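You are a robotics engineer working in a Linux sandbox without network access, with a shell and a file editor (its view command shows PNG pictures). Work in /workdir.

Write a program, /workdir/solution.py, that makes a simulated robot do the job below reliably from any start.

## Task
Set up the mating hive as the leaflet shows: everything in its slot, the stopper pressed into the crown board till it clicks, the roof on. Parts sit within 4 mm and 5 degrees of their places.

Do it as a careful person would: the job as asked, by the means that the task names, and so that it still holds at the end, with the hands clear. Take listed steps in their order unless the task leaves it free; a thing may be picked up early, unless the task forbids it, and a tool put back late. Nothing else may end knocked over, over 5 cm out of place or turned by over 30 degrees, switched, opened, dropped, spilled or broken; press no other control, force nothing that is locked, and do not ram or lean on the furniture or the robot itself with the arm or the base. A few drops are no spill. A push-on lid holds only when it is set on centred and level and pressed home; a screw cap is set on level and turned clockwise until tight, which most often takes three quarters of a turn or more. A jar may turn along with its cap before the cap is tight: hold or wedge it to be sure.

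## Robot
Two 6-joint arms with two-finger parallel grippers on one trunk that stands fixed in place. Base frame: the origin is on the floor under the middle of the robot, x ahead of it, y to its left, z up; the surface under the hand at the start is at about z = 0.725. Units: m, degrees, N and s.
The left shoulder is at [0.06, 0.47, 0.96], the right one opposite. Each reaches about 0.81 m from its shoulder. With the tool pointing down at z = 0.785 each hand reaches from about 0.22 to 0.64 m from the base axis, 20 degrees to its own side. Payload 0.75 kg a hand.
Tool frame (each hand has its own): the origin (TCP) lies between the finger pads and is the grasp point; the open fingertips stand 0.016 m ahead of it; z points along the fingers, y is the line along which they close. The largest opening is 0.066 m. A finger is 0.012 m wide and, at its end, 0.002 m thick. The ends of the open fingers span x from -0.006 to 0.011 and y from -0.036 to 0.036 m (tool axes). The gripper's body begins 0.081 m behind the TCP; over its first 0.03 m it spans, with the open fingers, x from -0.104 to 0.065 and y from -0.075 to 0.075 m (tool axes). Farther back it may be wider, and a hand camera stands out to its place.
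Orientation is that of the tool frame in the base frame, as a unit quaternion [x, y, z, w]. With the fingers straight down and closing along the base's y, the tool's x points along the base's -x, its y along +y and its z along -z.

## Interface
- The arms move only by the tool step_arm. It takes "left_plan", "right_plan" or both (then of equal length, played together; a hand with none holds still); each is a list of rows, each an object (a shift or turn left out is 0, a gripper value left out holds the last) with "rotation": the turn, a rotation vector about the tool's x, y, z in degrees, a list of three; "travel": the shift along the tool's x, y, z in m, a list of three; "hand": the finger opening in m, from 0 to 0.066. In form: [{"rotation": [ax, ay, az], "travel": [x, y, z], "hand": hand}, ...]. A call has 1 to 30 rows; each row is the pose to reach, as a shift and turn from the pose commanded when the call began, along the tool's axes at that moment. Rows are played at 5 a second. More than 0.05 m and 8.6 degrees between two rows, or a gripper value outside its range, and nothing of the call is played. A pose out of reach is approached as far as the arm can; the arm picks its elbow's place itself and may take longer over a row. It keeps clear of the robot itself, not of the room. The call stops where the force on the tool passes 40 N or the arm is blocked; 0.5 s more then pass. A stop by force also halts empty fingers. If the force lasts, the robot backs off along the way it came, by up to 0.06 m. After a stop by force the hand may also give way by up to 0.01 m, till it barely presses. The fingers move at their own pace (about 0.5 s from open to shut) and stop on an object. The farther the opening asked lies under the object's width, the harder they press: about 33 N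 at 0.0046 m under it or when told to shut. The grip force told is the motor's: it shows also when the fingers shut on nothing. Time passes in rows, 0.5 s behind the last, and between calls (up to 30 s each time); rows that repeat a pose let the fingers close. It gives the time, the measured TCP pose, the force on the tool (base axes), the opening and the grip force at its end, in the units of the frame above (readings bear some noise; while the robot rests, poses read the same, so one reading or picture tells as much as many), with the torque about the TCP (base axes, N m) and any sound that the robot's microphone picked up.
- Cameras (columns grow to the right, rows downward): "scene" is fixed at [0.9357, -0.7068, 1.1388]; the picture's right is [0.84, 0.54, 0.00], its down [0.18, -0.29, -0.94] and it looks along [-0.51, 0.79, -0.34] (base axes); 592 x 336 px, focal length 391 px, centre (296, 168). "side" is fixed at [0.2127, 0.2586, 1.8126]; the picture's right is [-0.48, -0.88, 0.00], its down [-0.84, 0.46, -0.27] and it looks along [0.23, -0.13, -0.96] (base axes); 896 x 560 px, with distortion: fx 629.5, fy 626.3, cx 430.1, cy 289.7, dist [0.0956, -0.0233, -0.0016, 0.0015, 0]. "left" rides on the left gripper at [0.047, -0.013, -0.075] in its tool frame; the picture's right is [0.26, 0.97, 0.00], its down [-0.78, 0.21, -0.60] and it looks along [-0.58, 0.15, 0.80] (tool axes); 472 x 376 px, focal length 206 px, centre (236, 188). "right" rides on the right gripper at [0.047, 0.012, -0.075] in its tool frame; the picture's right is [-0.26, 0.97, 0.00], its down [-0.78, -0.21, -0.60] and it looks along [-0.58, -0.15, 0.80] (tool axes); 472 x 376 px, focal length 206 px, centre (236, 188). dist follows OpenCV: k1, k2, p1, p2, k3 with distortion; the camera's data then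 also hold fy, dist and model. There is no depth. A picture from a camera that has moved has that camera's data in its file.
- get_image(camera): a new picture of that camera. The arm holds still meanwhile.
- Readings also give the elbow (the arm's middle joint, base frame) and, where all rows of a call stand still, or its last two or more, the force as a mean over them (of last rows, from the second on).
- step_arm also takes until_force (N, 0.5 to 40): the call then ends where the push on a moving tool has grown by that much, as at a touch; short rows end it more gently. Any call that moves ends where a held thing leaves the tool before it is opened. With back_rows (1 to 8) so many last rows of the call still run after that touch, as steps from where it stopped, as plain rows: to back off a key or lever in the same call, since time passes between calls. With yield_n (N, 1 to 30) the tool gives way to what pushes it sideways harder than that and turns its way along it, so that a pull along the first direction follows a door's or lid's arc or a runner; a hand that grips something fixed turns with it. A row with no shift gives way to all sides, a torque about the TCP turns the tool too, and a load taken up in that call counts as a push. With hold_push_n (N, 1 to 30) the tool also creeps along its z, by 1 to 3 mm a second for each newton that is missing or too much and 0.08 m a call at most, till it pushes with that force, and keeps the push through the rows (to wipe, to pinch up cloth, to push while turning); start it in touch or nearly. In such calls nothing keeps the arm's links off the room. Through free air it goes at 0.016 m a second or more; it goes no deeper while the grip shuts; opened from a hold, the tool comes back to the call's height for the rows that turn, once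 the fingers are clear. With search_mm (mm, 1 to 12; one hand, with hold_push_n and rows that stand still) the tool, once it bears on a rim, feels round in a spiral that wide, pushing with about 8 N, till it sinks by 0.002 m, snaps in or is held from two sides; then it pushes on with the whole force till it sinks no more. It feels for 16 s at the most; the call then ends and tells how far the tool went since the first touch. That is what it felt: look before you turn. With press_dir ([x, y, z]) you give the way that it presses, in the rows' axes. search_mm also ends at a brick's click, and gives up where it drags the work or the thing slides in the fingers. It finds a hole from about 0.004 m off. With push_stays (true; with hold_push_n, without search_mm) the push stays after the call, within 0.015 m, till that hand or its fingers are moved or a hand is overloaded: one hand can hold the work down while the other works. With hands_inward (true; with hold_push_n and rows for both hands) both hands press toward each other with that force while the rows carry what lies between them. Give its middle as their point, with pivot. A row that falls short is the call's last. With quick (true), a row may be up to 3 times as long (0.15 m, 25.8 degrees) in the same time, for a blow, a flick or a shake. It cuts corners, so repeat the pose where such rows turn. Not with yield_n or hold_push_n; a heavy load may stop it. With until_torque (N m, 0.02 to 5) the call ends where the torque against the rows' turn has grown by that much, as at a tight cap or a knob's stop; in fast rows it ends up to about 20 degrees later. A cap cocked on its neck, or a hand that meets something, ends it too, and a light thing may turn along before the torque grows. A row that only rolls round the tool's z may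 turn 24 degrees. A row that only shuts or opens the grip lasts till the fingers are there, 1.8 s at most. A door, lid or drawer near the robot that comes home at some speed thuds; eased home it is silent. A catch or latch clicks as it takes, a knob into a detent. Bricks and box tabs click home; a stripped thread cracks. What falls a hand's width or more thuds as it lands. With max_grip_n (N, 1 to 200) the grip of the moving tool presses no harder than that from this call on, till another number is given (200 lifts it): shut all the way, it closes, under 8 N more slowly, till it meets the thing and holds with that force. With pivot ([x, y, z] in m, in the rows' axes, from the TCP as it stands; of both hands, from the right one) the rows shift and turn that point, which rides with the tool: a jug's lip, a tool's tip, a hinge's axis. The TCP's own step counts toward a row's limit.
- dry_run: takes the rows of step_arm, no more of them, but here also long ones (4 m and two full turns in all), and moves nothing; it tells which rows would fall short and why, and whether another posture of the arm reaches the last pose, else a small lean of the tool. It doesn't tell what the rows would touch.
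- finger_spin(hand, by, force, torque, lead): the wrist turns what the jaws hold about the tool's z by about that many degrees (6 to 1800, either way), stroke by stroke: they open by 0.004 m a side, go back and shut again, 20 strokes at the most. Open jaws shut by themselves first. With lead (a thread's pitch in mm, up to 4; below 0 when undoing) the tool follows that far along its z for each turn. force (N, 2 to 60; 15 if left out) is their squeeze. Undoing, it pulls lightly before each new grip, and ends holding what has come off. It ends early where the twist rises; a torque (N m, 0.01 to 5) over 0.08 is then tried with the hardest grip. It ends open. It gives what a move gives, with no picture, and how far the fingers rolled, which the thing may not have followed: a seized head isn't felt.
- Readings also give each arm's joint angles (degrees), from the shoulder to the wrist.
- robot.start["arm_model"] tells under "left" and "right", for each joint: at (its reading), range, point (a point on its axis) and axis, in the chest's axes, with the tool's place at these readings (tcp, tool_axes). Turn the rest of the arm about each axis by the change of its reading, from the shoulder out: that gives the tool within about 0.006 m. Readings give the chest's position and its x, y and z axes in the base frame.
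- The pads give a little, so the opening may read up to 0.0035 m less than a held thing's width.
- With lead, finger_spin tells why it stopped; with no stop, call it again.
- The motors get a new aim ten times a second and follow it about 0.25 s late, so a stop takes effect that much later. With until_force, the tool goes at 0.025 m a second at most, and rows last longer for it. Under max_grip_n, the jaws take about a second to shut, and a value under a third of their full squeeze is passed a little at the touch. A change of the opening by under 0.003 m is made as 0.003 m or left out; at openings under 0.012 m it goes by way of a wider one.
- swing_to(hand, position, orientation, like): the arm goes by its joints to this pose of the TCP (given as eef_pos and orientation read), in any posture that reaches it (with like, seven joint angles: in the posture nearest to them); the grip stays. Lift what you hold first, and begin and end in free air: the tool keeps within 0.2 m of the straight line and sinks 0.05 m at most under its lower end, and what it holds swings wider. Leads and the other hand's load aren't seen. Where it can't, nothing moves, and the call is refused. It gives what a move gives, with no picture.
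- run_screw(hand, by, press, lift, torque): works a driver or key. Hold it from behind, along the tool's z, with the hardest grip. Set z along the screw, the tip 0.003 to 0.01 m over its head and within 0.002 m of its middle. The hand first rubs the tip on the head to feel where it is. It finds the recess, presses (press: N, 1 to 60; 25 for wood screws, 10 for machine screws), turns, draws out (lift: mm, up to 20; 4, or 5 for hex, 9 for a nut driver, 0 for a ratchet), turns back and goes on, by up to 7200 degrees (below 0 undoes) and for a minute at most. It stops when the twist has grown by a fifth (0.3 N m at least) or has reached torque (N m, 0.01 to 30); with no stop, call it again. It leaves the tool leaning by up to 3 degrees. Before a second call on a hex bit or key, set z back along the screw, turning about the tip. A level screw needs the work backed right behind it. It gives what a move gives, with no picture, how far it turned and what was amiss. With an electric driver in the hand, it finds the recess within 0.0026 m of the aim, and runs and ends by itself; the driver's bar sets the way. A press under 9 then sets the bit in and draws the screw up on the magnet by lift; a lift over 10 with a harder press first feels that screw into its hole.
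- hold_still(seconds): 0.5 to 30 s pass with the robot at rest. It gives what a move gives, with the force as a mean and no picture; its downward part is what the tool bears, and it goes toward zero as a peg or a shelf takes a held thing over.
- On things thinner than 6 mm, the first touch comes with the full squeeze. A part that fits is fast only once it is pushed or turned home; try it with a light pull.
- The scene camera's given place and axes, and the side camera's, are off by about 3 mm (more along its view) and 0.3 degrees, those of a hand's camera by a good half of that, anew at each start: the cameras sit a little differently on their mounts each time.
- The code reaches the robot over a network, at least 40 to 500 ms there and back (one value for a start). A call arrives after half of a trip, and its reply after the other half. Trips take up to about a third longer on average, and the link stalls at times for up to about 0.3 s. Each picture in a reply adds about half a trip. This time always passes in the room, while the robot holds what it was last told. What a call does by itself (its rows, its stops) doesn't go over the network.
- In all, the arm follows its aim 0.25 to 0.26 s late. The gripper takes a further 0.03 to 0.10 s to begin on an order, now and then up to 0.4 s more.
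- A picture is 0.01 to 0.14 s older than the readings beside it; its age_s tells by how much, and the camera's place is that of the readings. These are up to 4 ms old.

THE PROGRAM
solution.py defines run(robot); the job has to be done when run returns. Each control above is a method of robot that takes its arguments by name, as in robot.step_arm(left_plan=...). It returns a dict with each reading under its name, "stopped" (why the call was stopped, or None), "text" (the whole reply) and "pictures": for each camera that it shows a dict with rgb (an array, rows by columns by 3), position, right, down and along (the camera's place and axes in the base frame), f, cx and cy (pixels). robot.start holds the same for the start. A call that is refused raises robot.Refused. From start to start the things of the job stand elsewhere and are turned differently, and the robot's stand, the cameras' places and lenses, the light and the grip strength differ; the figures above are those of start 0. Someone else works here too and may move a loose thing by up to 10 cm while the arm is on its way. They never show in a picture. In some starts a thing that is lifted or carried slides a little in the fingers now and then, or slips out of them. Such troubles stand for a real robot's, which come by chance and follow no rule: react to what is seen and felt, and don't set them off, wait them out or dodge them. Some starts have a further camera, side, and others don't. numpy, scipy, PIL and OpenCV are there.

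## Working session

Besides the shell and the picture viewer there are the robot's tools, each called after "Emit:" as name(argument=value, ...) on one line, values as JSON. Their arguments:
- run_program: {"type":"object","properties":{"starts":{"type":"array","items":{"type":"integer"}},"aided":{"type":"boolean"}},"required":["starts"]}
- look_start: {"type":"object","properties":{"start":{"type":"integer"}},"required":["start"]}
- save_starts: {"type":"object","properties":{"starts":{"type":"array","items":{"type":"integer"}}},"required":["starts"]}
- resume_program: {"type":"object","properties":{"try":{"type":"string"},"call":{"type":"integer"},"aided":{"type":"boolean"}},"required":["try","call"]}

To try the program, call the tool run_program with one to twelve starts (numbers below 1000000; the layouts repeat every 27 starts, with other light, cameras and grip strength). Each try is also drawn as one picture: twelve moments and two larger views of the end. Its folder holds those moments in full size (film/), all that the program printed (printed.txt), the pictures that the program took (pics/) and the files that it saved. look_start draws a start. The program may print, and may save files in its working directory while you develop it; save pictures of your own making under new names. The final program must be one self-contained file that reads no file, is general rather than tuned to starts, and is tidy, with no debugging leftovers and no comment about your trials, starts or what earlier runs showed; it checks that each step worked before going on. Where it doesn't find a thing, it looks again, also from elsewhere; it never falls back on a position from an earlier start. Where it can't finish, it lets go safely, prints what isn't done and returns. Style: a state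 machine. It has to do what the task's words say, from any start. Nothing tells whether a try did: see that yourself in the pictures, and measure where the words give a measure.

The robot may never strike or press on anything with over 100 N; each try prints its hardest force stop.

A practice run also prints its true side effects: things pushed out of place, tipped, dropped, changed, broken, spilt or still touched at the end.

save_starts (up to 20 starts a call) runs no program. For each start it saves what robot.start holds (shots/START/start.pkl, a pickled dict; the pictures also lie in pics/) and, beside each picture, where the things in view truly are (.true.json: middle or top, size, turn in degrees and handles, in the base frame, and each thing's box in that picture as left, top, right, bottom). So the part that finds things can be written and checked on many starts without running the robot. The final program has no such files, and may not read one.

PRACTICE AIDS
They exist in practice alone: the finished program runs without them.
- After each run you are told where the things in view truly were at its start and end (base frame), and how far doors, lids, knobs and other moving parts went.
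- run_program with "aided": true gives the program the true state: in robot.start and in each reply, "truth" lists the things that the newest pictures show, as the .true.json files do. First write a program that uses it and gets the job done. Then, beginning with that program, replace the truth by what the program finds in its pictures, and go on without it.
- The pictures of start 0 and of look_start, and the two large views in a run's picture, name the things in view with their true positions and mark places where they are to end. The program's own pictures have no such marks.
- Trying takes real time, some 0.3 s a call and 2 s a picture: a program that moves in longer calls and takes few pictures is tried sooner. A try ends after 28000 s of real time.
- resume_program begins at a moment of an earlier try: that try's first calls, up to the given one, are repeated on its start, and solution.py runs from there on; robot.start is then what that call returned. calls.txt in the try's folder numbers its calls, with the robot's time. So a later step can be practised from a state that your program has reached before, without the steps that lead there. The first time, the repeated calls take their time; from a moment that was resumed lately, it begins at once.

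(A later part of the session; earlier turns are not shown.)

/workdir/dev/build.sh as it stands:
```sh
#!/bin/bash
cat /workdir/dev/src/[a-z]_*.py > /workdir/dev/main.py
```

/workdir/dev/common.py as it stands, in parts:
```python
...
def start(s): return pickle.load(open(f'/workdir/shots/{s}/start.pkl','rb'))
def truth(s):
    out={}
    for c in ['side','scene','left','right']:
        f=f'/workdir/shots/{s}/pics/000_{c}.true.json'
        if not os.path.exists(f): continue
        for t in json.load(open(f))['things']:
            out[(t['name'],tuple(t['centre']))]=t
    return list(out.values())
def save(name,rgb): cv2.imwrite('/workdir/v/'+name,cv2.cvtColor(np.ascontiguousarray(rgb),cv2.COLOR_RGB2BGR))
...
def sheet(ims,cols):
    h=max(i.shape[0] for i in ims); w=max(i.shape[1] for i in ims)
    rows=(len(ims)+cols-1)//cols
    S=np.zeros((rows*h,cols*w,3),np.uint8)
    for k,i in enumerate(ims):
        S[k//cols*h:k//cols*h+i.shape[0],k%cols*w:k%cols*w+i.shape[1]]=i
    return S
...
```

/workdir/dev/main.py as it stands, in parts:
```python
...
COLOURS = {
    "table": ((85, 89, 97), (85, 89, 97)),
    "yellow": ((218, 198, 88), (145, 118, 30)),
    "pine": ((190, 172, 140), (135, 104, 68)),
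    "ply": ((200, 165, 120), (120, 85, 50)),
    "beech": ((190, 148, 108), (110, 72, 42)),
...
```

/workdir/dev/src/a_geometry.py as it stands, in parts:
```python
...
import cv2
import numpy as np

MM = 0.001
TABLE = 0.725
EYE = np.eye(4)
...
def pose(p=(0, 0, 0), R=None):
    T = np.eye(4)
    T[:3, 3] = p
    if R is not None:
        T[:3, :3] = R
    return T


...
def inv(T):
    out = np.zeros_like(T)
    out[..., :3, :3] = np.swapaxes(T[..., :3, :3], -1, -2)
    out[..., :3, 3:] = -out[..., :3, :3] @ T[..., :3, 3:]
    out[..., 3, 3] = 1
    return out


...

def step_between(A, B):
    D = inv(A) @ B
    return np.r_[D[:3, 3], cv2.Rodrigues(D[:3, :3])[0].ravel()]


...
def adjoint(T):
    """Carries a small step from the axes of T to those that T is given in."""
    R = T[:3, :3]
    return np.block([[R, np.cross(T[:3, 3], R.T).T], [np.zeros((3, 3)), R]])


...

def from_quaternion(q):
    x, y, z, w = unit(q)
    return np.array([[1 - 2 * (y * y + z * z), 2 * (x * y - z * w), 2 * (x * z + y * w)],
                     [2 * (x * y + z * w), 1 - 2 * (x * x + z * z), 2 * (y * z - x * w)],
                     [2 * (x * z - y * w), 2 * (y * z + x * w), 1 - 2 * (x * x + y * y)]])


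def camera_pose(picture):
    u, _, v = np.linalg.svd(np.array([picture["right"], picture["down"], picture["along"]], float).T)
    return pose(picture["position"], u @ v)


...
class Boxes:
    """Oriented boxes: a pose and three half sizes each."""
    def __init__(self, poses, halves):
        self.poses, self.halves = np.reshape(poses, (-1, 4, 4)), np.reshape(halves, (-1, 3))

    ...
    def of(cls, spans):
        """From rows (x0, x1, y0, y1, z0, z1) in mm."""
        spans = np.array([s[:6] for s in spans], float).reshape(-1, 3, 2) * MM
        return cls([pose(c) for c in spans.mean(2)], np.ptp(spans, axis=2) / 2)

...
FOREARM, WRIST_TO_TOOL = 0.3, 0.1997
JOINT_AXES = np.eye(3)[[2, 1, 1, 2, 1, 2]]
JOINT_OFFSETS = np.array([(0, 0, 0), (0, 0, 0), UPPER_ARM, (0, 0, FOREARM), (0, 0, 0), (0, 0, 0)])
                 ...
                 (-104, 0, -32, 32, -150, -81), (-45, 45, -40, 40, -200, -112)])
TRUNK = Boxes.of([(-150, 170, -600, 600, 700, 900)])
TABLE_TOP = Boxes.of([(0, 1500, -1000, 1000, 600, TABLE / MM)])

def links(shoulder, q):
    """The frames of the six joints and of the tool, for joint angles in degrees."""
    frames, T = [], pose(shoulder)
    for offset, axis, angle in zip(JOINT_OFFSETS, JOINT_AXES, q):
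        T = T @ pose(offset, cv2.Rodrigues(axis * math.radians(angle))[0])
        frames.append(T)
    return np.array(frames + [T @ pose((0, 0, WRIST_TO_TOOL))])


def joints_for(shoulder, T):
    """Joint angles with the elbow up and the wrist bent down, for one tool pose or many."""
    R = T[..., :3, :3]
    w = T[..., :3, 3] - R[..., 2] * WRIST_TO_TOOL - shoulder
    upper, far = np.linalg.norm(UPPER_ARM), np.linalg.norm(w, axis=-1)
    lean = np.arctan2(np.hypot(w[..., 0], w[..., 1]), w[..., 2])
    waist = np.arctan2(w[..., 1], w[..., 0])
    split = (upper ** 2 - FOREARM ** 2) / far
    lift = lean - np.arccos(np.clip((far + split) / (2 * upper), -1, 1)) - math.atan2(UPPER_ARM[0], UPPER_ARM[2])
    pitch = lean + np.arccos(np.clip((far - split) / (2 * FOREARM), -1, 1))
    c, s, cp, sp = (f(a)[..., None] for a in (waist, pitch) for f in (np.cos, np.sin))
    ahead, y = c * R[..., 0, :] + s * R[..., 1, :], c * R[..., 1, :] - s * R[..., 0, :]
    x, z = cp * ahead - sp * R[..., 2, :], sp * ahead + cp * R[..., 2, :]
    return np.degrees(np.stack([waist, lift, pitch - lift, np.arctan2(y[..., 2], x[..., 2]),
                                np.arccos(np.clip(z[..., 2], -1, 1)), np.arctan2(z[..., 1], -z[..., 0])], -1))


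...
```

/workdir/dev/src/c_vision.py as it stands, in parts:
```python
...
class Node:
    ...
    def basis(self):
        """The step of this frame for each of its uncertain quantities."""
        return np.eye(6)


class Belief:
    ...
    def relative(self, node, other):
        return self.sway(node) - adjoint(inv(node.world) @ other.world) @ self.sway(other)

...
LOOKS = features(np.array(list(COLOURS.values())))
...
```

```bash
cd /workdir; cat dev/src/c_vision.py
```

```text
# ------------------------------------------------------------------ what is known

class Node:
    """A frame that rides on its parent, or stands in the room if it has none."""

    def __init__(self, name, T=EYE, parent=None):
        self.name, self.T, self.parent, self.slot = name, T, parent, None

    @property
    def world(self):
        return self.T if self.parent is None else self.parent.world @ self.T

    def rides_on(self, other):
        return self is other or (self.parent is not None and self.parent.rides_on(other))

    def state(self):
        return self.T

    def nudge(self, state, step):
        self.T = state @ step_pose(step)

    def basis(self):
        """The step of this frame for each of its uncertain quantities."""
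        return np.eye(6)


class Belief:
    """The joint covariance of all nodes, six quantities each."""

    def __init__(self):
        self.nodes, self.cov = [], np.zeros((0, 0))

    def reset(self, node, doubt):
        if node.slot is None:
            node.slot = slice(len(self.cov), len(self.cov) + 6)
            self.nodes.append(node)
            self.cov = np.pad(self.cov, (0, 6))
        self.cov[node.slot, :] = self.cov[:, node.slot] = 0
        self.loosen(node, doubt)

    def loosen(self, node, doubt):
        self.cov[node.slot, node.slot] += doubt @ doubt.T

    def sway(self, node):
        """The step of a node in the room, as a function of all uncertain quantities."""
        M = np.zeros((6, len(self.cov))) if node.parent is None else adjoint(inv(node.T)) @ self.sway(node.parent)
        M[:, node.slot] += node.basis()
        return M

    def relative(self, node, other):
        return self.sway(node) - adjoint(inv(node.world) @ other.world) @ self.sway(other)

    def save(self):
        return [(n, n.parent, n.state()) for n in self.nodes], self.cov.copy()

    def restore(self, saved):
        for node, parent, state in saved[0]:
            node.parent = parent
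            node.nudge(state, np.zeros(6))
        self.cov = saved[1].copy()


# ------------------------------------------------------------------ fitting shapes to pictures

def features(rgb):
    """Brightness and two colour ratios, on a logarithmic scale."""
    c = np.log(np.asarray(rgb, np.float32) + 12)
    r, g, b = c[..., 0], c[..., 1], c[..., 2]
    return np.stack([(r + g) * 0.3, (r - g) * 1.2, b - (r + g) / 2], -1)


LOOKS = features(np.array(list(COLOURS.values())))


def colour_fit(seen, expected):
    """1 where the hue and saturation seen agree with those expected, falling to 0."""
    c, e = seen[..., 1:], expected[..., 1:]
    strength = (e * e).sum(-1)
    scale = np.clip((c * e).sum(-1) / (strength + 1e-6), 0.55, 1.35)
    off = ((c - scale[..., None] * e) ** 2).sum(-1)
    return 1 / (1 + (off / (0.02 + 0.03 * strength)) ** 2)


def sample(image, uv):
    uv = uv.astype(np.float32)
    return cv2.remap(image, uv[..., 0], uv[..., 1], cv2.INTER_LINEAR, borderMode=cv2.BORDER_REPLICATE)


def cast(things, o, d):
    """Distance, material and normal of what each ray meets first."""
    far, material, normal = np.full(len(d), np.inf), np.zeros(len(d), int), np.tile([0.0, 0, 1], (len(d), 1))
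    for thing in things:
        T = thing.world
        R = T[:3, :3]
        rays, distance, stuff, n = thing.shape.cast((o - T[:3, 3]) @ R, d @ R)
        nearer = distance < far[rays]
        rays = rays[nearer]
        far[rays], material[rays], normal[rays] = distance[nearer], stuff[nearer], n[nearer] @ R.T
    return far, material, normal


class Picture:
    def __init__(self, data, camera):
        self.camera, self.rgb = camera, data["rgb"]
        self.f = np.array([data["f"], data.get("fy", data["f"])])
        self.centre = np.array([data["cx"], data["cy"]]) - 0.5
        self.distortion = data.get("dist")
        self.size = np.array(self.rgb.shape[1::-1])
        self.soft = cv2.GaussianBlur(self.rgb.astype(np.float32), (0, 0), 0.6)
        self.features = features(self.soft)
        self.hidden = np.zeros(self.rgb.shape[:2], np.uint8)

    def project(self, points):
        local = apply(inv(self.camera.world), points)
        u = local[..., :2] / np.maximum(local[..., 2:], MM)
        if self.distortion is not None:
            k1, k2, p1, p2 = self.distortion[:4]
            x, y = u[..., 0], u[..., 1]
            r2 = np.minimum(x * x + y * y, 2)
            g = 1 + k1 * r2 + k2 * r2 * r2
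            u = np.stack([x * g + 2 * p1 * x * y + p2 * (r2 + 2 * x * x), y * g + p1 * (r2 + 2 * y * y) + 2 * p2 * x * y], -1)
        return u * self.f + self.centre

    def cover(self, hulls, margin, mask=None):
        """Marks the pixels behind convex bodies, given by their corners, as hidden."""
        mask = self.hidden if mask is None else mask
        depth = apply(inv(self.camera.world), hulls)[..., 2]
        for corners, ahead in zip(self.project(hulls), depth):
            if ahead.max() > 0.01:
                outline = cv2.convexHull(np.clip(corners, -3e4, 3e4).astype(np.int32))
                cv2.fillConvexPoly(mask, outline, 1)
                cv2.polylines(mask, [outline], True, 1, 2 * margin)

    def shows(self, uv, border=2):
        inside = np.all((uv >= border) & (uv <= self.size - 1 - border), -1)
        at = np.clip(np.rint(uv), 0, self.size - 1).astype(int)
        return inside & (self.hidden[at[..., 1], at[..., 0]] == 0)


class Outline:
    """The visible edge points of one thing in one picture, with the look of both sides."""

    def __init__(self, picture, thing, scene, most=350):
        self.picture, self.thing = picture, thing
        T, eye = thing.world, picture.camera.world[:3, 3]
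        points, ways = apply(T, thing.shape.points), thing.shape.ways @ T[:3, :3].T
        uv = picture.project(points)
        i = np.flatnonzero(picture.shows(uv) & ((points - eye) @ picture.camera.world[:3, 2] > 0.02))
        ray = unit(points[i] - eye)
        seen = cast(scene, eye, ray)[0] > np.linalg.norm(points[i] - eye, axis=1) - 0.4 * MM
        i, ray = i[seen], ray[seen]
        along = picture.project(points[i] + ways[i] * MM) - uv[i]
        normal = unit(along[:, ::-1] * [-1, 1])
        across = unit(np.cross(ray, ways[i]))
        across *= np.sign(((picture.project(points[i] + across * MM) - uv[i]) * normal).sum(1))[:, None]
        beside = unit(ray + across * np.array([1.2, -1.2])[:, None, None] / picture.f[0])
        far, material, facing = (x.reshape(2, len(i), *x.shape[1:]) for x in cast(scene, eye, beside.reshape(-1, 3)))
        up = np.clip(facing[..., 2:], 0, 1)
        looks = LOOKS[material, 0] * up + LOOKS[material, 1] * (1 - up)
        contrast = np.linalg.norm(looks[0] - looks[1], axis=1)
        crease = (np.abs((facing[0] * facing[1]).sum(1)) < 0.5) | (np.ptp(np.minimum(far, 9), axis=0) > 0.015)
        length = np.minimum(np.linalg.norm(along, axis=1) * Shape.STEP / MM / 3, 1)
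        weight = np.where(contrast > 0.12, np.minimum(contrast / 0.5, 1), 0.25 * crease) * length
        k = np.flatnonzero(weight > 0.04)
        stride = max(1, len(k) / most)
        k = k[(np.arange(int(len(k) / stride)) * stride).astype(int)]
        self.points, self.normal, self.weight = thing.shape.points[i[k]], normal[k], weight[k] * stride
        self.looks, self.known, self.signed = looks[:, k], material[:, k] > 0, contrast[k] > 0.12

    def profile(self, reach, pitch):
        """How much each place along each point's normal looks like that edge, and where it is."""
        uv = self.picture.project(apply(self.thing.world, self.points))
        gap, count = int(round(1 / pitch)), int(math.ceil(reach / pitch))
        t = np.arange(-count - 2 * gap, count + 2 * gap + 1) * pitch
        at = uv[:, None] + t[:, None] * self.normal[:, None]
        seen, light = sample(self.picture.features, at), sample(self.picture.soft, at)

        def aside(values, pixels):
            return values[:, (2 + pixels) * gap:values.shape[1] - (2 - pixels) * gap]

        change = aside(seen, 1) - aside(seen, -1)
        size = np.linalg.norm(change, axis=-1)
        agree = (change * unit(self.looks[0] - self.looks[1])[:, None]).sum(-1) / (size + 1e-6)
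        score = np.where(self.signed[:, None], np.clip(agree, 0, 1), 0.8) * size ** 2 / (size ** 2 + 0.006)
        for pixels, look, known in zip((2, -2), self.looks, self.known):
            floor = np.where(known, 0.15, 0.5)[:, None]
            score *= floor + (1 - floor) * colour_fit(aside(seen, pixels), look[:, None])
        slope = np.linalg.norm(aside(light, 1) - aside(light, -1), axis=-1)
        before, here, after = slope[:, :-2], slope[:, 1:-1], slope[:, 2:]
        peak = np.pad((here >= before) & (here > after), ((0, 0), (1, 1)))
        fine = np.clip(0.5 * (before - after) / np.minimum(before - 2 * here + after, -1e-6), -0.5, 0.5)
        shown = self.picture.shows(at, 1)
        return score * peak * aside(shown, 2) * aside(shown, -2), aside(t[None], 0) + np.pad(fine, ((0, 0), (1, 1))) * pitch

    def jacobian(self):
        """Pixels along the normals for a step of the thing."""
        nearby = self.picture.project(apply(self.thing.world, self.points + np.eye(4, 3)[:, None] * 1e-4))
        slope = ((nearby[:3] - nearby[3]) * self.normal).sum(2).T * 1e4
        return np.c_[slope, np.cross(self.points, slope)]


class Fit:
    """Moves the nodes, within their uncertainty, till the things' edges fall on those seen."""
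    TRUST = 0.25
    SHAKE = spread(0.15, 0.15, 0.25, 0.05, 0.05, 0.05)

    def __init__(self, belief, pictures, things, scene, tries=3):
        self.belief, self.things, self.scene = belief, things, scene
        self.pairs = [(p, t) for p in pictures for t in things]
        self.start = [(node, node.state()) for node in belief.nodes]
        self.rng = np.random.default_rng(0)
        self.whiten()
        self.z, self.cov = np.zeros(self.root.shape[1]), np.eye(self.root.shape[1])
        self.draw()
        results = []
        for z in self.guesses(tries):
            self.set(z)
            self.refine(3.5, 2.2, 1.5)
            self.refine(1.3, 1.0)
            results.append((self.judge(), self.z))
        self.set(max(results, key=lambda r: r[0])[1])
        self.refine(1.0, 0.8)
        self.merit = self.judge()

    def whiten(self):
        """Finds the few independent unit normal quantities that show in the pictures."""
        M = np.array([self.belief.relative(t, p.camera) for p, t in self.pairs])
        scaled = (M * np.array([1, 1, 1, 0.1, 0.1, 0.1])[:, None]).reshape(-1, M.shape[2])
        size, way = np.linalg.eigh(scaled @ self.belief.cov @ scaled.T)
        keep = size > 1e-10
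        self.root = self.belief.cov @ scaled.T @ (way[:, keep] / np.sqrt(size[keep]))
        self.steps = dict(zip(self.pairs, M @ self.root))

    def set(self, z):
        self.z, x = z, self.root @ z
        for node, state in self.start:
            node.nudge(state, x[node.slot])

    def draw(self):
        self.lines = [o for o in (Outline(p, t, self.scene) for p, t in self.pairs) if len(o.points) > 2]
        if self.lines:
            self.J = np.vstack([o.jacobian() @ self.steps[o.picture, o.thing] for o in self.lines])
            self.weight = np.concatenate([o.weight for o in self.lines])
            ends = np.cumsum([0] + [len(o.points) for o in self.lines])
            self.rows = [slice(a, b) for a, b in zip(ends, ends[1:])]

    def profiles(self, reach, pitch=1.0):
        return (np.vstack(x) for x in zip(*(o.profile(reach, pitch) for o in self.lines)))

    def guesses(self, tries, draws=500):
        """Distinct starting points, from random sets of likely edge matches."""
        if not self.lines:
            return [self.z]
        wander = np.linalg.norm(self.J, axis=1)
        reach = int(np.clip(2.5 * np.percentile(wander, 85) + 2, 4, 60))
        score, at = self.profiles(reach)
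        odds = (score ** 2 * self.weight[:, None] * np.exp(-0.5 * (at / (1.5 * wander[:, None] + 1)) ** 2)).ravel()
        if odds.sum() <= 0:
            return [self.z]
        Z = [self.z[None]]
        for k in (2, 3, 4, 6):
            pick = self.rng.choice(len(odds), (draws, k), p=odds / odds.sum())
            A = self.J[pick // score.shape[1]]
            Z.append((A * np.linalg.solve(A @ A.transpose(0, 2, 1) + 0.7 * np.eye(k), at.ravel()[pick][..., None])).sum(1))
        Z = np.vstack(Z)
        some = self.rng.permutation(len(score))[:300]
        J, weight = self.J[some], self.weight[some] * len(score) / len(some)
        score, at, rows = score[some].astype(np.float32), at[some], np.arange(len(some))
        apart = np.subtract.outer(*[np.arange(score.shape[1], dtype=np.float32)] * 2)
        for width in (2.5, 1.8, 1.2):
            near = score[:, None, :] * np.exp(-0.5 * (apart / width) ** 2)
            where = np.clip(np.rint(Z @ J.T) + reach, 0, 2 * reach).astype(int)
            value = near.max(2)[rows, where] * weight
            best = np.argsort(0.5 * (Z * Z).sum(1) - self.TRUST * value.sum(1))[:60]
            goal = at[rows, near.argmax(2)[rows, where[best]]]
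            WJ = value[best][:, :, None] * J * self.TRUST / width
            Z = np.linalg.solve(WJ.transpose(0, 2, 1) @ J + np.eye(J.shape[1]), (WJ * goal[:, :, None]).sum(1)[..., None])[..., 0]
        out = []
        for z in Z:
            if len(out) < tries and all(np.average((J @ (z - y)) ** 2, weights=weight) > 4 for y in out):
                out.append(z)
        return out

    def matches(self, width):
        score, at = self.profiles(2.5 * width + 1, 0.5 if width < 2 else 1.0)
        near = score * np.exp(-0.5 * (at / width) ** 2)
        rows, k = np.arange(len(near)), near.argmax(1)
        return near[rows, k] * self.weight, at[rows, k]

    def refine(self, *widths):
        self.draw()
        for width in widths if self.lines else ():
            value, goal = self.matches(width)
            self.stiffness = value * self.TRUST / (0.5 * width) ** 2
            WJ = self.J * self.stiffness[:, None]
            self.set(self.z + np.linalg.solve(WJ.T @ self.J + np.eye(len(self.z)), WJ.T @ goal - self.z))

    def judge(self):
        """Sets for each thing the edge length that should show, and the share of it that does."""
        self.due, found = dict.fromkeys(self.things, 0.0), dict.fromkeys(self.things, 0.0)
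        if self.lines:
            value = self.matches(1.0)[0]
            for line, rows in zip(self.lines, self.rows):
                found[line.thing] += value[rows].sum()
                self.due[line.thing] += line.weight.sum()
        self.share = {t: found[t] / (self.due[t] + 1) for t in self.things}
        return self.TRUST * (sum(found.values()) - 0.25 * sum(self.due.values())) - 0.5 * self.z @ self.z

    def keep(self):
        """Narrows the belief by what was seen, allowing for small errors of shape and lens."""
        gain = np.eye(len(self.z))
        for line, rows in zip(self.lines, self.rows) if self.lines else ():
            J, steps = line.jacobian(), self.steps[line.picture, line.thing]
            told = (J * self.stiffness[rows, None]).T @ J
            shake = adjoint(inv(line.thing.world) @ line.picture.camera.world) @ self.SHAKE
            gain += steps.T @ np.linalg.solve(np.eye(6) + told @ shake @ shake.T, told) @ steps
        self.belief.cov = self.belief.cov - self.root @ (np.eye(len(gain)) - np.linalg.inv(gain)) @ self.root.T
```

```bash
cd /workdir; cat dev/common.py; cat dev/e1.py; cat solution.py | head -150
```

```text
import pickle, json, glob, os, numpy as np, cv2
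def start(s): return pickle.load(open(f'/workdir/shots/{s}/start.pkl','rb'))
def truth(s):
    out={}
    for c in ['side','scene','left','right']:
        f=f'/workdir/shots/{s}/pics/000_{c}.true.json'
        if not os.path.exists(f): continue
        for t in json.load(open(f))['things']:
            out[(t['name'],tuple(t['centre']))]=t
    return list(out.values())
def save(name,rgb): cv2.imwrite('/workdir/v/'+name,cv2.cvtColor(np.ascontiguousarray(rgb),cv2.COLOR_RGB2BGR))
def load(p): return cv2.cvtColor(cv2.imread(p),cv2.COLOR_BGR2RGB)
def sheet(ims,cols):
    h=max(i.shape[0] for i in ims); w=max(i.shape[1] for i in ims)
    rows=(len(ims)+cols-1)//cols
    S=np.zeros((rows*h,cols*w,3),np.uint8)
    for k,i in enumerate(ims):
        S[k//cols*h:k//cols*h+i.shape[0],k%cols*w:k%cols*w+i.shape[1]]=i
    return S
def zoom(im,x0,y0,x1,y1,k): return cv2.resize(im[y0:y1,x0:x1],None,fx=k,fy=k,interpolation=cv2.INTER_CUBIC)
from main import *
from common import truth, save, sheet
import pickle,glob
np.set_printoptions(precision=2,suppress=True,linewidth=200)
SH={'left':np.array([.06,.47,.96]),'right':np.array([.06,-.47,.96])}; SG={'left':np.array([-1,1,1,-1,1,-1.]),'right':np.ones(6)}
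SHAPES={'mating hive':HIVE,'fondant feeder':FEEDER,'comb frame':FRAME,'queen excluder':EXCLUDER,'crown board':CROWN,'hive roof':ROOF,'stopper':STOPPER,'slide holder':HOLDER,'frame holder':RACK,'entrance slide':SLIDE}
def true_pose(t):
    s=SHAPES[t['name']]; R=rz(t['yaw'])
    if t['name']=='entrance slide': return pose([*t['centre'][:2],TABLE])@R@shift(0,22,0)@rx(64)
    T=pose([*t['centre'][:2],t['foot_top_z'][0]])@R
    return T@shift(0,11,0) if t['name']=='mating hive' else T
def readT(r,h): return pose(r[h+'_eef_pos'],from_quaternion(r[h+'_orientation']))
def readq(r,h): return np.delete(r[h+'_joint angles'],2)*SG[h]
def jac(h,q):
    F=links(SH[h],q); return np.array([adjoint(inv(F[-1])@f)[:,3:]@a for f,a in zip(F,JOINT_AXES)]).T
def levers(h,q):
    F=links(SH[h],q); g=apply(F[-1],[-.01,0,-.1]); return np.array([np.cross(g-f[:3,3],[0,0,-1])@(f[:3,:3]@a) for f,a in zip(F,JOINT_AXES)])
if __name__=='__main__':
  out={}
  for run in('005_start20','004_start6','004_start8','006_start25'):
    L=pickle.load(open(f'../runs/{run}/log.pkl','rb')); tr=[t for t in truth(int(run.split('start')[1])) if t['name'] in SHAPES]; D=[]
    if run=='004_start8': L=L[:8]
    if run=='006_start25': L=L[:11]
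    for l in L:
        h=l['cam']
        if h not in SH: continue
        B=Belief(); things=[Node(t['name'],true_pose(t)) for t in tr]
        for t in things: t.shape=SHAPES[t.name]; B.reset(t,spread(.4,.4,.05,.02,.02,.3) if t.name not in('queen excluder','entrance slide') else spread(2,2,1,2,2,.5))
        hand=Node('hand',readT(l['read'],h)); T0=hand.T; cam=Node('cam',inv(hand.T)@camera_pose(l['pic']),hand); B.reset(hand,spread(6,6,6,2.5,2.5,4)); B.reset(cam,spread(0,0,0,0,0,0))
        p=Picture(l['pic'],cam); p.cover(apply(hand.T,finger_hulls(l['read'][h+'_width'])),3)
        near=[t for t in things if np.linalg.norm(t.T[:3,3]-hand.T[:3,3])<.4]
        import time; t0=time.time(); f=Fit(B,[p],near,things,4); f.keep()
        e=step_between(T0,hand.T); C=B.cov[hand.slot,hand.slot]; q=readq(l['read'],h); Ji=np.linalg.inv(jac(h,q))
        if f.merit>15:
            D.append((h,q,e,C)); print(run,h[0],'%.0f %.2fs'%(f.merit,time.time()-t0),q.round(0),np.degrees(Ji@e),np.degrees(np.sqrt(np.diag(Ji@C@Ji.T))).max().round(2))
    out[run]=D
  pickle.dump(out,open('e1.pkl','wb'))
import sys; sys.path.insert(0,'/workdir/dev')
from ex import *
np.set_printoptions(precision=2,suppress=True,linewidth=200)
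def run(robot):
    e=Ex(robot); H=('left','right')
    def both(G,fr):
        P={}
        for h in H:
            D=inv(e.cmd[h])@G[h]; v=np.degrees(rv(D[:3,:3]))
            P[h+'_plan']=[{'travel':(D[:3,3]*f).tolist(),'rotation':(v*f).tolist()} for f in fr]
            e.cmd[h]=G[h]
        e.last=robot.step_arm(**P)
    B={h:pose([.55,.47*s,.95],DOWN) for h,s in zip(H,(1,-1))}
    for h in H: e.swing(h,B[h])
    q=ik('left',B['left'])[0]; out=[]
    for rep,(fr,st) in enumerate((([1,1],1),([1,1],1),([.3,.6,.8,.9,1,1],1),([1,1],3))):
        E=[]
        for k in range(-3,24,st):
            d=k*.15 if k>=0 else k*.5
            both({'left':fk('left',q+[-d,0,0,0,0,0])[0],'right':pose([0,d*.0085,0])@B['right']},fr if k>-3 else [.25,.5,.75,1])
            if k>=0: E.append([(inv(e.cmd[h])@e.at(h))[1,3]*1000 for h in H])
        out.append(np.array(E))
    for j in(0,1):
        for E in out: print(E[:,j].round(1))
```

View /workdir/start0/pics/000_side.png

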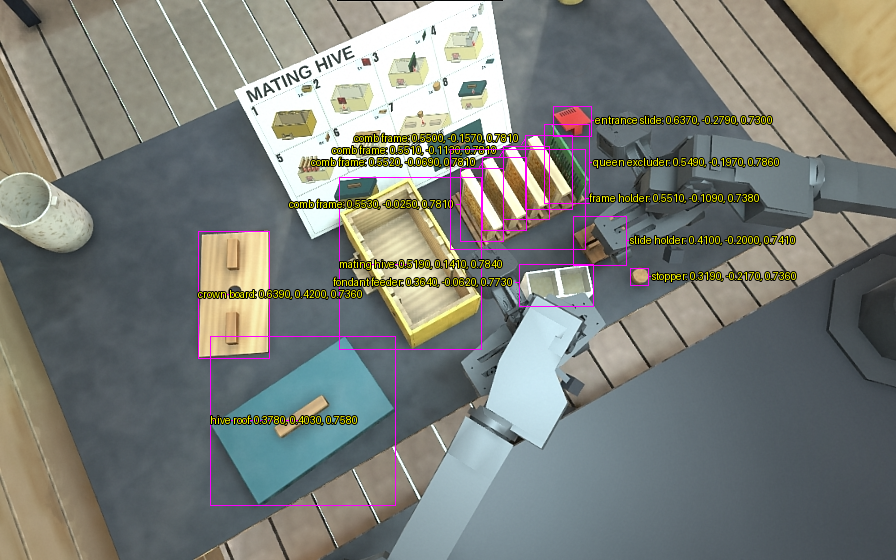

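View /workdir/start0/pics/000_scene.png

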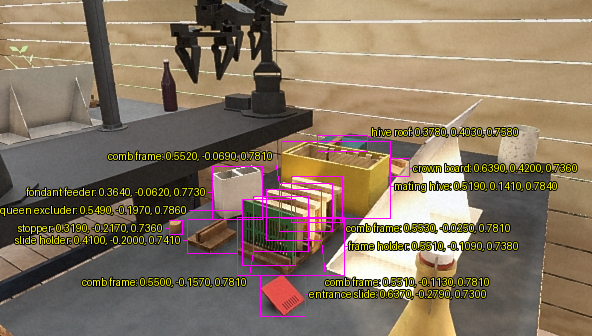

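```bash
cd /workdir; ls runs runs/* v | head -150; cat dev/ex.py; cat shots/0/pics/000_side.true.json | head -c 5000
```

```text
runs:
003_start0
004_start6
004_start8
005_start20
006_start25
007_start3
008_start19
009_start19
010_start19
010_start9
011_start19
012_start19

runs/003_start0:
calls.txt
film
film.png
pics
printed.txt
solution.py

runs/004_start6:
calls.txt
film
film.png
log.pkl
pics
printed.txt
solution.py

runs/004_start8:
calls.txt
film
film.png
log.pkl
pics
printed.txt
solution.py

runs/005_start20:
calls.txt
film
film.png
log.pkl
pics
printed.txt
solution.py

runs/006_start25:
calls.txt
film
film.png
log.pkl
pics
printed.txt
solution.py

runs/007_start3:
calls.txt
film
film.png
log.pkl
pics
printed.txt
solution.py

runs/008_start19:
calls.txt
film
film.png
log.pkl
pics
printed.txt
solution.py

runs/009_start19:
calls.txt
film
film.png
pics
printed.txt
solution.py

runs/010_start19:
calls.txt
film
film.png
log.pkl
pics
printed.txt
solution.py

runs/010_start9:
calls.txt
film
film.png
log.pkl
pics
printed.txt
solution.py

runs/011_start19:
calls.txt
film
film.png
pics
printed.txt
solution.py

runs/012_start19:
calls.txt
film
film.png
pics
printed.txt
solution.py

v:
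a.png
b.png
left_avg.png
right_avg.png
scene.png
side0.png
side12.png
side18.png
side24.png
side6.png
from kin import *
import pickle, json
CAM={'left':pose([.0471,-.0125,-.0755],Rot.from_matrix([[.2565,-.7758,-.5765],[.9665,.2058,.1531],[0,-.5965,.8026]]).as_matrix()),
     'right':pose([.0471,.0126,-.0746],Rot.from_matrix([[-.2562,-.7757,-.5767],[.9666,-.2055,-.153],[0,-.5966,.8025]]).as_matrix())}
def thing(tr,name,k=0):
    t=[t for t in tr if t['name']==name][k]
    return pose([t['centre'][0],t['centre'][1],t['foot_top_z'][0]],Rz(t['yaw']))
class Ex:
    def __init__(s,robot):
        s.r=robot; s.last=robot.start; s.cmd={h:readT(robot.start,h) for h in('left','right')}; s.log=[]
    def swing(s,h,T):
        try:
            s.last=s.r.swing_to(hand=h,position=T[:3,3].tolist(),orientation=Rot.from_matrix(T[:3,:3]).as_quat().tolist())
        except s.r.Refused as e:
            print('refused',e); return False
        s.cmd[h]=T.copy(); 
        if s.last['stopped']: print('stopped',s.last['stopped'])
        return True
    def move(s,h,T,speed=.03,hand=None,extra=0,**kw):
        D=inv(s.cmd[h])@T; v=np.degrees(rv(D[:3,:3])); n=max(1,int(math.ceil(max(np.linalg.norm(D[:3,3])/speed,np.linalg.norm(v)/7))))
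        if n+extra>30:
            s.move(h,s.cmd[h]@pose(D[:3,3]/2,rot(np.radians(v/2))),speed,hand); return s.move(h,T,speed,hand,extra,**kw)
        rows=[{'travel':(D[:3,3]*min(i,n)/n).tolist(),'rotation':(v*min(i,n)/n).tolist()} for i in range(1,n+1+extra)]
        if hand is not None: rows[0]['hand']=hand
        s.last=s.r.step_arm(**{h+'_plan':rows},**kw); s.cmd[h]=T.copy()
        if s.last['stopped']: print('stopped',s.last['stopped'])
        return s.last
    def grip(s,h,w,**kw):
        s.last=s.r.step_arm(**{h+'_plan':[{'hand':w}]*3},**kw); return s.last
    def at(s,h): return readT(s.last,h)
    def shot(s,c,tag=''):
        r=s.r.get_image(camera=c)
        s.log.append(dict(cam=c,tag=tag,pic=r['pictures'][c],truth=r.get('truth'),read={k:v for k,v in s.last.items() if k not in('pictures','text','truth')},cmd=dict(s.cmd)))
        return r
    def dump(s): pickle.dump(s.log,open('log.pkl','wb'))

def grid(x,y,z,n=(3,3,2)):
    return np.array(np.meshgrid(np.linspace(*x,n[0]),np.linspace(*y,n[1]),np.linspace(*z,n[2]))).reshape(3,-1).T
GP=np.vstack([grid((-.006,.011),(-.036,.036),(0,.016),(2,2,2)),grid((-.025,.025),(-.055,.055),(-.06,-.04),(2,2,2)),grid((-.104,.065),(-.075,.075),(-.12,-.081),(7,6,2)),grid((-.04,.04),(-.05,.05),(-.25,-.14),(3,3,3))])
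def boxes(tr):
    B=[]
    for t in tr:
        s=np.array(t['size'])/2; c=np.array(t['centre'])
        if t['name']=='entrance slide': s=np.array([.035,.035,.02])
        B.append((pose(c,Rz(t['yaw'])),s))
    B.append((pose([.5,0,.6]),np.array([2,2,.125])))
    B.append((pose([0,0,.85]),np.array([.17,.7,.05])))
    return B
def clear(T,B):
    P=GP@T[:3,:3].T+T[:3,3]; m=9
    for X,s in B:
        q=np.abs((P-X[:3,3])@X[:3,:3])-s
        m=min(m,(np.linalg.norm(np.maximum(q,0),axis=1)+np.minimum(q.max(1),0)).min())
    return m
def lookat(h,target,frm,B,pix=(236,100),margin=.018):
    """camera at frm, target at the pixel pix; best roll"""
    d=np.array(target)-frm; d/=np.linalg.norm(d)
    ray=CAM[h][:3,:3]@np.array([(pix[0]-236)/205.7,(pix[1]-188)/205.7,1]); ray/=np.linalg.norm(ray)
    R0=Rot.align_vectors([d],[ray])[0].as_matrix(); best=None
    for a in range(0,360,10):
        R=rot(d*math.radians(a))@R0; T=pose(frm-R@CAM[h][:3,3],R)
        q=ik(h,T)
        if not q or q[0][2]<25 or abs(q[0][4])<15: continue
        c=clear(T,B); 
        if c<margin: continue
        sc=min(c,.04)-abs(q[0][3])*1e-4-abs(q[0][5])*2e-5
        if best is None or sc>best[0]: best=(sc,T)
    return None if best is None else best[1]
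def visit(e,h,T,tag,cams=None):
    up=e.cmd[h].copy(); up[2,3]=max(up[2,3],.96)
    if not ik(h,up): up[:2,3]+=(SH[h][:2]-up[:2,3])*.08
    if up[2,3]>e.cmd[h][2,3]: e.move(h,up)
    U=T.copy(); U[2,3]=max(U[2,3],.96)
    if not ik(h,U): U[:2,3]+=(SH[h][:2]-U[:2,3])*.08
    if not e.swing(h,U): return
    e.move(h,T,extra=2,hand=.066)
    for c in cams or [h]: r=e.shot(c,tag)
    print(tag,(inv(T)@e.at(h))[:3,3].round(4),readq(e.last,h))
    return r
{"time_s": 0.0, "things": [{"name": "mating hive", "centre": [0.519, 0.141, 0.784], "size": [0.238, 0.154, 0.118], "yaw": -179.0, "tilt": 0, "foot_top_z": [0.725, 0.843], "box": [339, 177, 481, 349]}, {"name": "fondant feeder", "centre": [0.364, -0.062, 0.773], "size": [0.049, 0.102, 0.097], "yaw": 159.0, "tilt": 0, "foot_top_z": [0.725, 0.822], "box": [519, 264, 593, 306]}, {"name": "comb frame", "centre": [0.553, -0.025, 0.781], "size": [0.018, 0.118, 0.088], "yaw": -91.0, "tilt": 0, "foot_top_z": [0.737, 0.825], "box": [460, 168, 503, 241]}, {"name": "comb frame", "centre": [0.552, -0.069, 0.781], "size": [0.018, 0.118, 0.088], "yaw": -91.0, "tilt": 0, "foot_top_z": [0.737, 0.825], "box": [482, 157, 526, 230]}, {"name": "comb frame", "centre": [0.551, -0.113, 0.781], "size": [0.018, 0.118, 0.088], "yaw": -91.0, "tilt": 0, "foot_top_z": [0.737, 0.825], "box": [503, 146, 549, 219]}, {"name": "comb frame", "centre": [0.55, -0.157, 0.781], "size": [0.018, 0.118, 0.088], "yaw": -91.0, "tilt": 0, "foot_top_z": [0.737, 0.825], "box": [525, 135, 572, 209]}, {"name": "queen excluder", "centre": [0.549, -0.197, 0.786], "size": [0.004, 0.118, 0.098], "yaw": -91.0, "tilt": 2, "foot_top_z": [0.737, 0.835], "box": [544, 124, 589, 203]}, {"name": "entrance slide", "centre": [0.637, -0.279, 0.73], "size": [0.05, 0.022, 0.056], "yaw": -98.0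, "tilt": 64, "foot_top_z": [0.708, 0.753], "box": [553, 106, 591, 136]}, {"name": "crown board", "centre": [0.639, 0.42, 0.736], "size": [0.224, 0.118, 0.023], "yaw": 155.0, "tilt": 0, "foot_top_z": [0.725, 0.748], "box": [198, 231, 269, 358]}, {"name": "hive roof", "centre": [0.378, 0.403, 0.758], "size": [0.254, 0.148, 0.066], "yaw": -84.0, "tilt": 0, "foot_top_z": [0.725, 0.791], "box": [210, 336, 395, 505]}, {"name": "stopper", "centre": [0.319, -0.217, 0.736], "size": [0.027, 0.027, 0.022], "yaw": 32.0, "tilt": 0, "foot_top_z": [0.725, 0.747], "box": [630, 268, 648, 285]}, {"name": "slide holder", "centre": [0.41, -0.2, 0.741], "size": [0.065, 0.08, 0.032], "yaw": 0.0, "tilt": 0, "foot_top_z": [0.725, 0.757], "box": [573, 216, 626, 265]}, {"name": "frame holder", "centre": [0.551, -0.109, 0.738], "size": [0.214, 0.12, 0.026], "yaw": -91.0, "tilt": 0, "foot_top_z": [0.725, 0.751], "box": [450, 149, 585, 249]}]}
```

```bash
cd /workdir/dev; cat > /tmp/a.py <<'E'
import sys; sys.path.insert(0,'/workdir/dev')
from common import *
ims=[]
for s in (0,3,14):
    st=start(s); ims+=[st['pictures']['left']['rgb'],st['pictures']['right']['rgb']]
save('a.png',sheet([ims[i] for i in (0,2,4,1,3,5)],3))
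for s in range(27):
    t=[t for t in truth(s) if t['name']=='leaflet']
    print(s,[(x['centre'],x['size'],x['yaw'],x['tilt'],x['foot_top_z']) for x in t])
E
python3 /tmp/a.py; cat ../runs/007_start3/printed.txt | tail -30; cat ../runs/007_start3/calls.txt | tail -5; cat ../runs/012_start19/calls.txt | head -8
```

```text
0 []
1 []
2 []
3 []
4 [([0.681, -0.043, 0.858], [0.42, 0.193, 0.265], -87.0, 0, [0.725, 0.99])]
5 []
6 []
7 [([0.712, 0.114, 0.858], [0.42, 0.193, 0.265], -83.0, 0, [0.725, 0.99])]
8 []
9 []
10 []
11 []
12 []
13 [([0.726, -0.016, 0.858], [0.42, 0.193, 0.265], -92.0, 0, [0.725, 0.99])]
14 []
15 [([0.754, -0.106, 0.858], [0.42, 0.193, 0.265], -84.0, 0, [0.725, 0.99])]
16 []
17 [([0.724, -0.014, 0.858], [0.42, 0.193, 0.265], -89.0, 0, [0.725, 0.99])]
18 [([0.706, 0.04, 0.858], [0.42, 0.193, 0.265], -101.0, 0, [0.725, 0.99])]
19 []
20 [([0.73, 0.069, 0.858], [0.42, 0.193, 0.265], -77.0, 0, [0.725, 0.99])]
21 [([0.715, -0.076, 0.858], [0.42, 0.193, 0.265], -85.0, 0, [0.725, 0.99])]
22 []
23 []
24 [([0.725, -0.096, 0.858], [0.42, 0.193, 0.265], -86.0, 0, [0.725, 0.99])]
25 [([0.701, 0.178, 0.858], [0.42, 0.193, 0.265], -75.0, 0, [0.725, 0.99])]
26 []
above [0.402, 0.096, 0.784] -3.0 0 [0.725, 0.843] w 0.066 0.0 [1.3, -0.2, 1.3] [0.05, 0.07, 0.01] [-0.0001  0.0011 -0.0017]
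down [0.402, 0.096, 0.784] -3.0 0 [0.725, 0.843] w 0.066 0.0 [1.2, -0.1, 2.5] [0.02, 0.09, -0.01] [-0.002   0.0022 -0.0038]
grip [0.402, 0.097, 0.784] -2.0 0 [0.725, 0.843] w 0.0138 32.6 [0.1, -0.2, 4.0] [0.16, 0.02, 0.04] [-0.0024  0.0022 -0.0043]
lift2 [0.396, 0.103, 0.784] -2.0 0 [0.725, 0.844] w 0.0138 32.6 [1.6, -1.1, -9.1] [0.15, -0.19, 0.0] [-0.0085  0.0075 -0.0231]
lift6 [0.395, 0.103, 0.816] -2.0 2 [0.753, 0.878] w 0.0138 32.6 [-0.2, -0.6, -11.9] [0.32, -0.08, 0.01] [-0.009   0.0079 -0.0302]
lift15 [0.398, 0.1, 0.906] -3.0 2 [0.843, 0.969] w 0.0138 32.9 [1.7, -1.4, -10.5] [0.38, -0.06, 0.02] [-0.0053  0.0048 -0.0297]
turned [0.458, 0.138, 0.908] 42.0 3 [0.844, 0.973] w 0.0138 33.0 [5.9, -4.7, -8.1] [0.36, 0.3, -0.05] [-0.0031  0.0018 -0.0253]
set [0.46, 0.14, 0.784] 43.0 0 [0.725, 0.843] w 0.0138 32.8 [-1.3, 1.5, 3.2] [-0.01, 0.28, 0.0] [-0.0034  0.0026 -0.0041]
open [0.46, 0.14, 0.784] 43.0 0 [0.725, 0.843] w 0.066 0.1 [-0.1, 0.4, -0.6] [-0.08, -0.07, 0.01] [-0.0032  0.0025 -0.0041]
up [0.46, 0.14, 0.784] 43.0 0 [0.725, 0.843] w 0.066 0.0 [0.8, -1.3, -3.3] [-0.08, -0.05, 0.02] [-0.002   0.0016 -0.019 ]
27 28.2 s get_image
28 28.4 s get_image
29 30.7 s step_arm
30 30.9 s get_image
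31 31.1 s get_image
1 2.1 s swing_to
2 3.7 s swing_to
3 5.3 s step_arm
4 6.5 s step_arm
5 7.7 s step_arm
6 8.9 s step_arm
7 10.1 s step_arm
8 11.3 s step_arm
```

View /workdir/v/a.png

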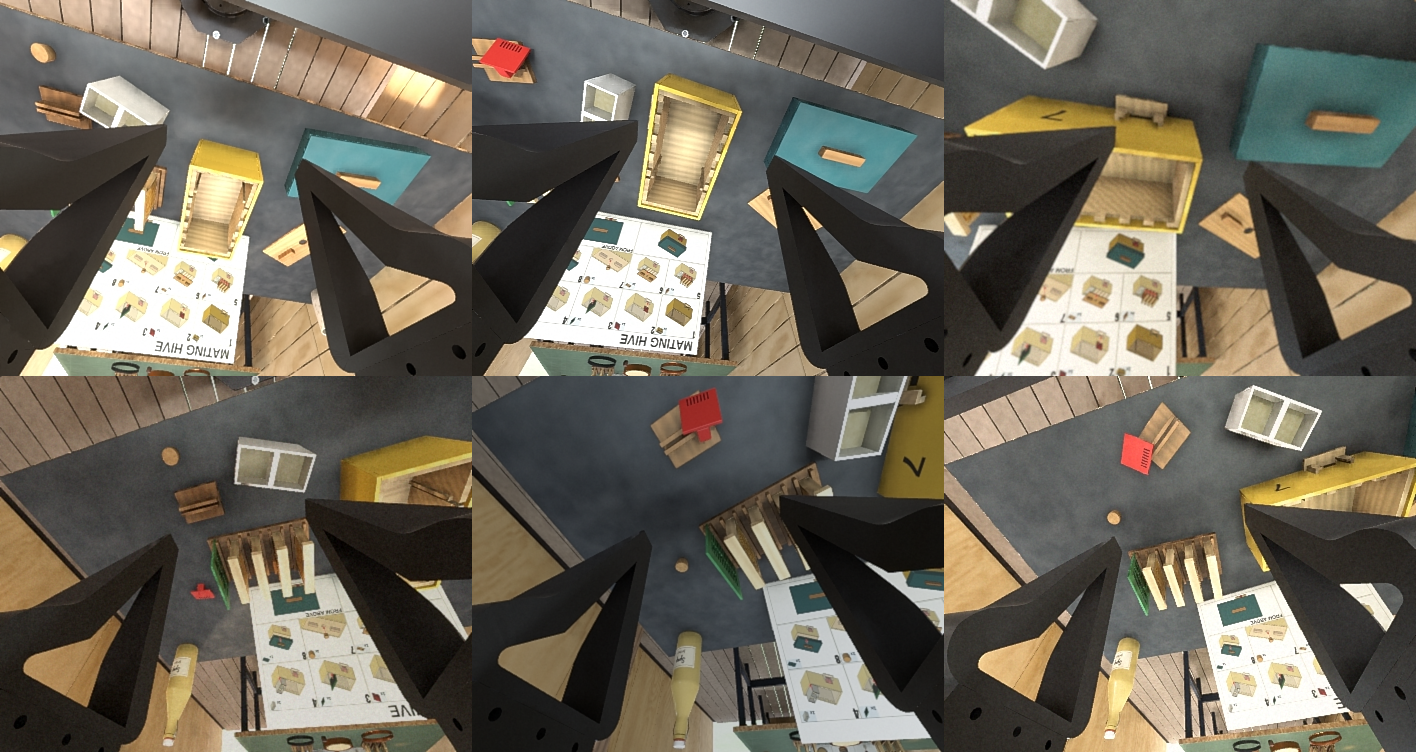

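```bash
cd /workdir/dev/src; python3 - <<'E'
import re
s=open('a_geometry.py').read()
old=s[s.index('def links(shoulder, q):'):s.index('def joints_for')]
new='''def links(shoulder, q):
    """The frames of the six joints and of the tool, for one set of joint angles (degrees) or many."""
    q = np.radians(q)
    frames, T = [], pose(shoulder)
    for k, (offset, axis) in enumerate(zip(JOINT_OFFSETS, JOINT_AXES)):
        a, b = (0, 1) if axis[2] else (2, 0)
        joint = np.zeros((*q.shape[:-1], 4, 4)) + pose(offset)
        joint[..., a, a] = joint[..., b, b] = np.cos(q[..., k])
        joint[..., b, a], joint[..., a, b] = np.sin(q[..., k]), -np.sin(q[..., k])
        T = T @ joint
        frames.append(T)
    return np.stack(frames + [T @ pose((0, 0, WRIST_TO_TOOL))], -3)


def jacobian(shoulder, q):
    """The step of the tool for a radian at each joint."""
    frames = inv(links(shoulder, q)[-1]) @ links(shoulder, q)[:-1]
    axes = (frames[:, :3, :3] @ JOINT_AXES[:, :, None])[:, :, 0]
    return np.c_[np.cross(frames[:, :3, 3], axes), axes].T


'''
s=s.replace(old,new)
s=s.replace('''def step_between(A, B):''','''def step_poses(steps):
    """step_pose for many steps at once."""
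    out = np.tile(EYE, (len(steps), 1, 1))
    out[:, :3, :3], out[:, :3, 3] = Rotation.from_rotvec(steps[:, 3:]).as_matrix(), steps[:, :3]
    return out


def step_between(A, B):''')
s=s.replace("import numpy as np\n","import numpy as np\nfrom scipy.spatial.transform import Rotation\n")
old=s[s.index('def from_quaternion'):s.index('def camera_pose')]
s=s.replace(old,'')
s=s.replace('''TRUNK = Boxes.of''','''FOREARM_BOX = Boxes.of([(-40, 40, -45, 45, -40, 320)])
UPPER_ARM_BOX = Boxes.of([(-40, 80, -55, 55, 0, 330)])
TRUNK = Boxes.of''')
open('a_geometry.py','w').write(s)

s=open('c_vision.py').read()
s=s.replace('''        return np.eye(6)


class Belief''','''        return np.eye(6)

    def sway(self, size):
        """The step of this frame in the room, as a function of all uncertain quantities."""
        M = np.zeros((6, size)) if self.parent is None else adjoint(inv(self.T)) @ self.parent.sway(size)
        M[:, self.slot] += self.basis()
        return M


class Belief''')
old=s[s.index('    def sway(self, node):'):s.index('    def save(self):')]
s=s.replace(old,'''    def relative(self, node, other):
        size = len(self.cov)
        return node.sway(size) - adjoint(inv(node.world) @ other.world) @ other.sway(size)

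''')
s=s.replace("def __init__(self, belief, pictures, things, scene, tries=3):\n        self.belief, self.things, self.scene = belief, things, scene","def __init__(self, belief, pictures, things, scene, tries=3, reach=60):\n        self.belief, self.things, self.scene, self.reach = belief, things, scene, reach")
s=s.replace("+ 2, 4, 60))","+ 2, 4, self.reach))")
open('c_vision.py','w').write(s)
E
cd ..; ./build.sh; python3 - <<'E'
from main import *
np.set_printoptions(precision=2,suppress=True)
for n,l in zip(COLOURS,LOOKS): print(n,l[0]-LOOKS[0,0],l[1]-LOOKS[0,0])
print(LOOKS[0,0])
from common import *
st=start(0); print(st.keys()); print(st['text'][:1500]); print(st['arm_model']['right'])
E
```

```text
table [0. 0. 0.] [0. 0. 0.]
yellow [ 0.48  0.16 -0.88] [ 0.22  0.27 -1.32]
pine [ 0.4   0.16 -0.33] [ 0.17  0.33 -0.59]
ply [ 0.4   0.27 -0.48] [ 0.08  0.42 -0.7 ]
beech [ 0.36  0.33 -0.5 ] [ 0.01  0.5  -0.72]
walnut [ 0.22  0.37 -0.48] [-0.06  0.49 -0.6 ]
cream [ 0.54  0.12 -0.31] [ 0.33  0.26 -0.52]
comb [ 0.26  0.48 -1.08] [ 0.18  0.49 -1.05]
cork [ 0.44  0.28 -0.5 ] [ 0.12  0.45 -0.68]
white [ 0.54  0.05 -0.1 ] [ 0.32  0.08 -0.17]
paper [ 0.52  0.05 -0.12] [ 0.5   0.05 -0.12]
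fondant [ 0.3   0.05 -0.24] [ 0.3   0.05 -0.24]
green [ 0.21 -0.62 -0.2 ] [-0.13 -0.76 -0.35]
red [ 0.13  1.25 -0.6 ] [-0.12  1.31 -0.66]
teal [ 0.09 -0.61  0.25] [-0.4  -0.78  0.22]
dark [-0.32  0.13 -0.17] [-0.36  0.16 -0.24]
hole [-0.09  0.09 -0.11] [-0.09  0.09 -0.11]
[ 2.76 -0.05  0.1 ]
dict_keys(['stopped', 'text', 'clock', 'left_eef_pos', 'left_orientation', 'left_ft_force', 'left_moment', 'left_width', 'left_grasp_force', 'left_joint angles', 'left_elbow', 'right_eef_pos', 'right_orientation', 'right_ft_force', 'right_moment', 'right_width', 'right_grasp_force', 'right_joint angles', 'right_elbow', 'chest position', 'chest axes', 'pictures', 'arm_model'])
clock: 0.0
left_eef_pos: [0.2673, 0.1099, 1.0724]
left_orientation: [0.002, 1.0, 0.007, -0.004]
left_ft_force: [0.5, 0.0, -0.2]
left_moment: [0.04, -0.01, 0.02]
left_width: 0.066
left_grasp_force: 0.0
left_joint angles: [60.1, 12.0, 0.0, 72.1, 0.0, 96.9, 59.8]
left_elbow: [0.12, 0.366, 1.2411]
right_eef_pos: [0.3362, -0.1068, 1.0483]
right_orientation: [-0.002, 1.0, -0.007, -0.005]
right_ft_force: [-0.8, 0.2, -0.3]
right_moment: [-0.01, 0.01, -0.02]
right_width: 0.066
right_grasp_force: 0.0
right_joint angles: [52.7, 20.5, 0.0, 64.1, 0.0, 96.3, 52.4]
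right_elbow: [0.157, -0.342, 1.2199]
chest position: [-0.0001, 0.0, 0.9597]
chest axes: [[1.0, -0.0002, 0.0], [0.0002, 1.0, 0.0], [0.0, 0.0, 1.0]]
{'at': [52.74, 20.53, 0.0, 64.12, 0.02, 96.33, 52.44], 'range': [[-175.0, 175.0], [-104.0, 70.0], [0.0, 0.0], [2.0, 178.0], [-175.0, 175.0], [-105.0, 126.0], [-175.0, 175.0]], 'point': [[0.06, -0.47, -0.0481], [0.06, -0.47, 0.0], [0.06, -0.47, 0.0], [0.1575, -0.3419, 0.2601], [0.278, -0.1834, 0.2787], [0.3383, -0.1041, 0.288], [0.3372, -0.1055, 0.1833]], 'axis': [[0.0, 0.0, 1.0], [-0.7959, 0.6054, 0.0], [0.0, 0.0, 0.0], [-0.7959, 0.6054, 0.0], [0.6028, 0.7924, 0.0932], [-0.7959, 0.6054, 0.0004], [-0.0107, -0.0134, -0.9999]], 'slides': [False, False, False, False, False, False, False], 'tcp': [0.3363, -0.1068, 0.0883], 'tool_axes': [[-0.9999, -0.0044, 0.0099], [-0.0045, 0.9999, -0.0134], [-0.0099, -0.0134, -0.9999]]}
```

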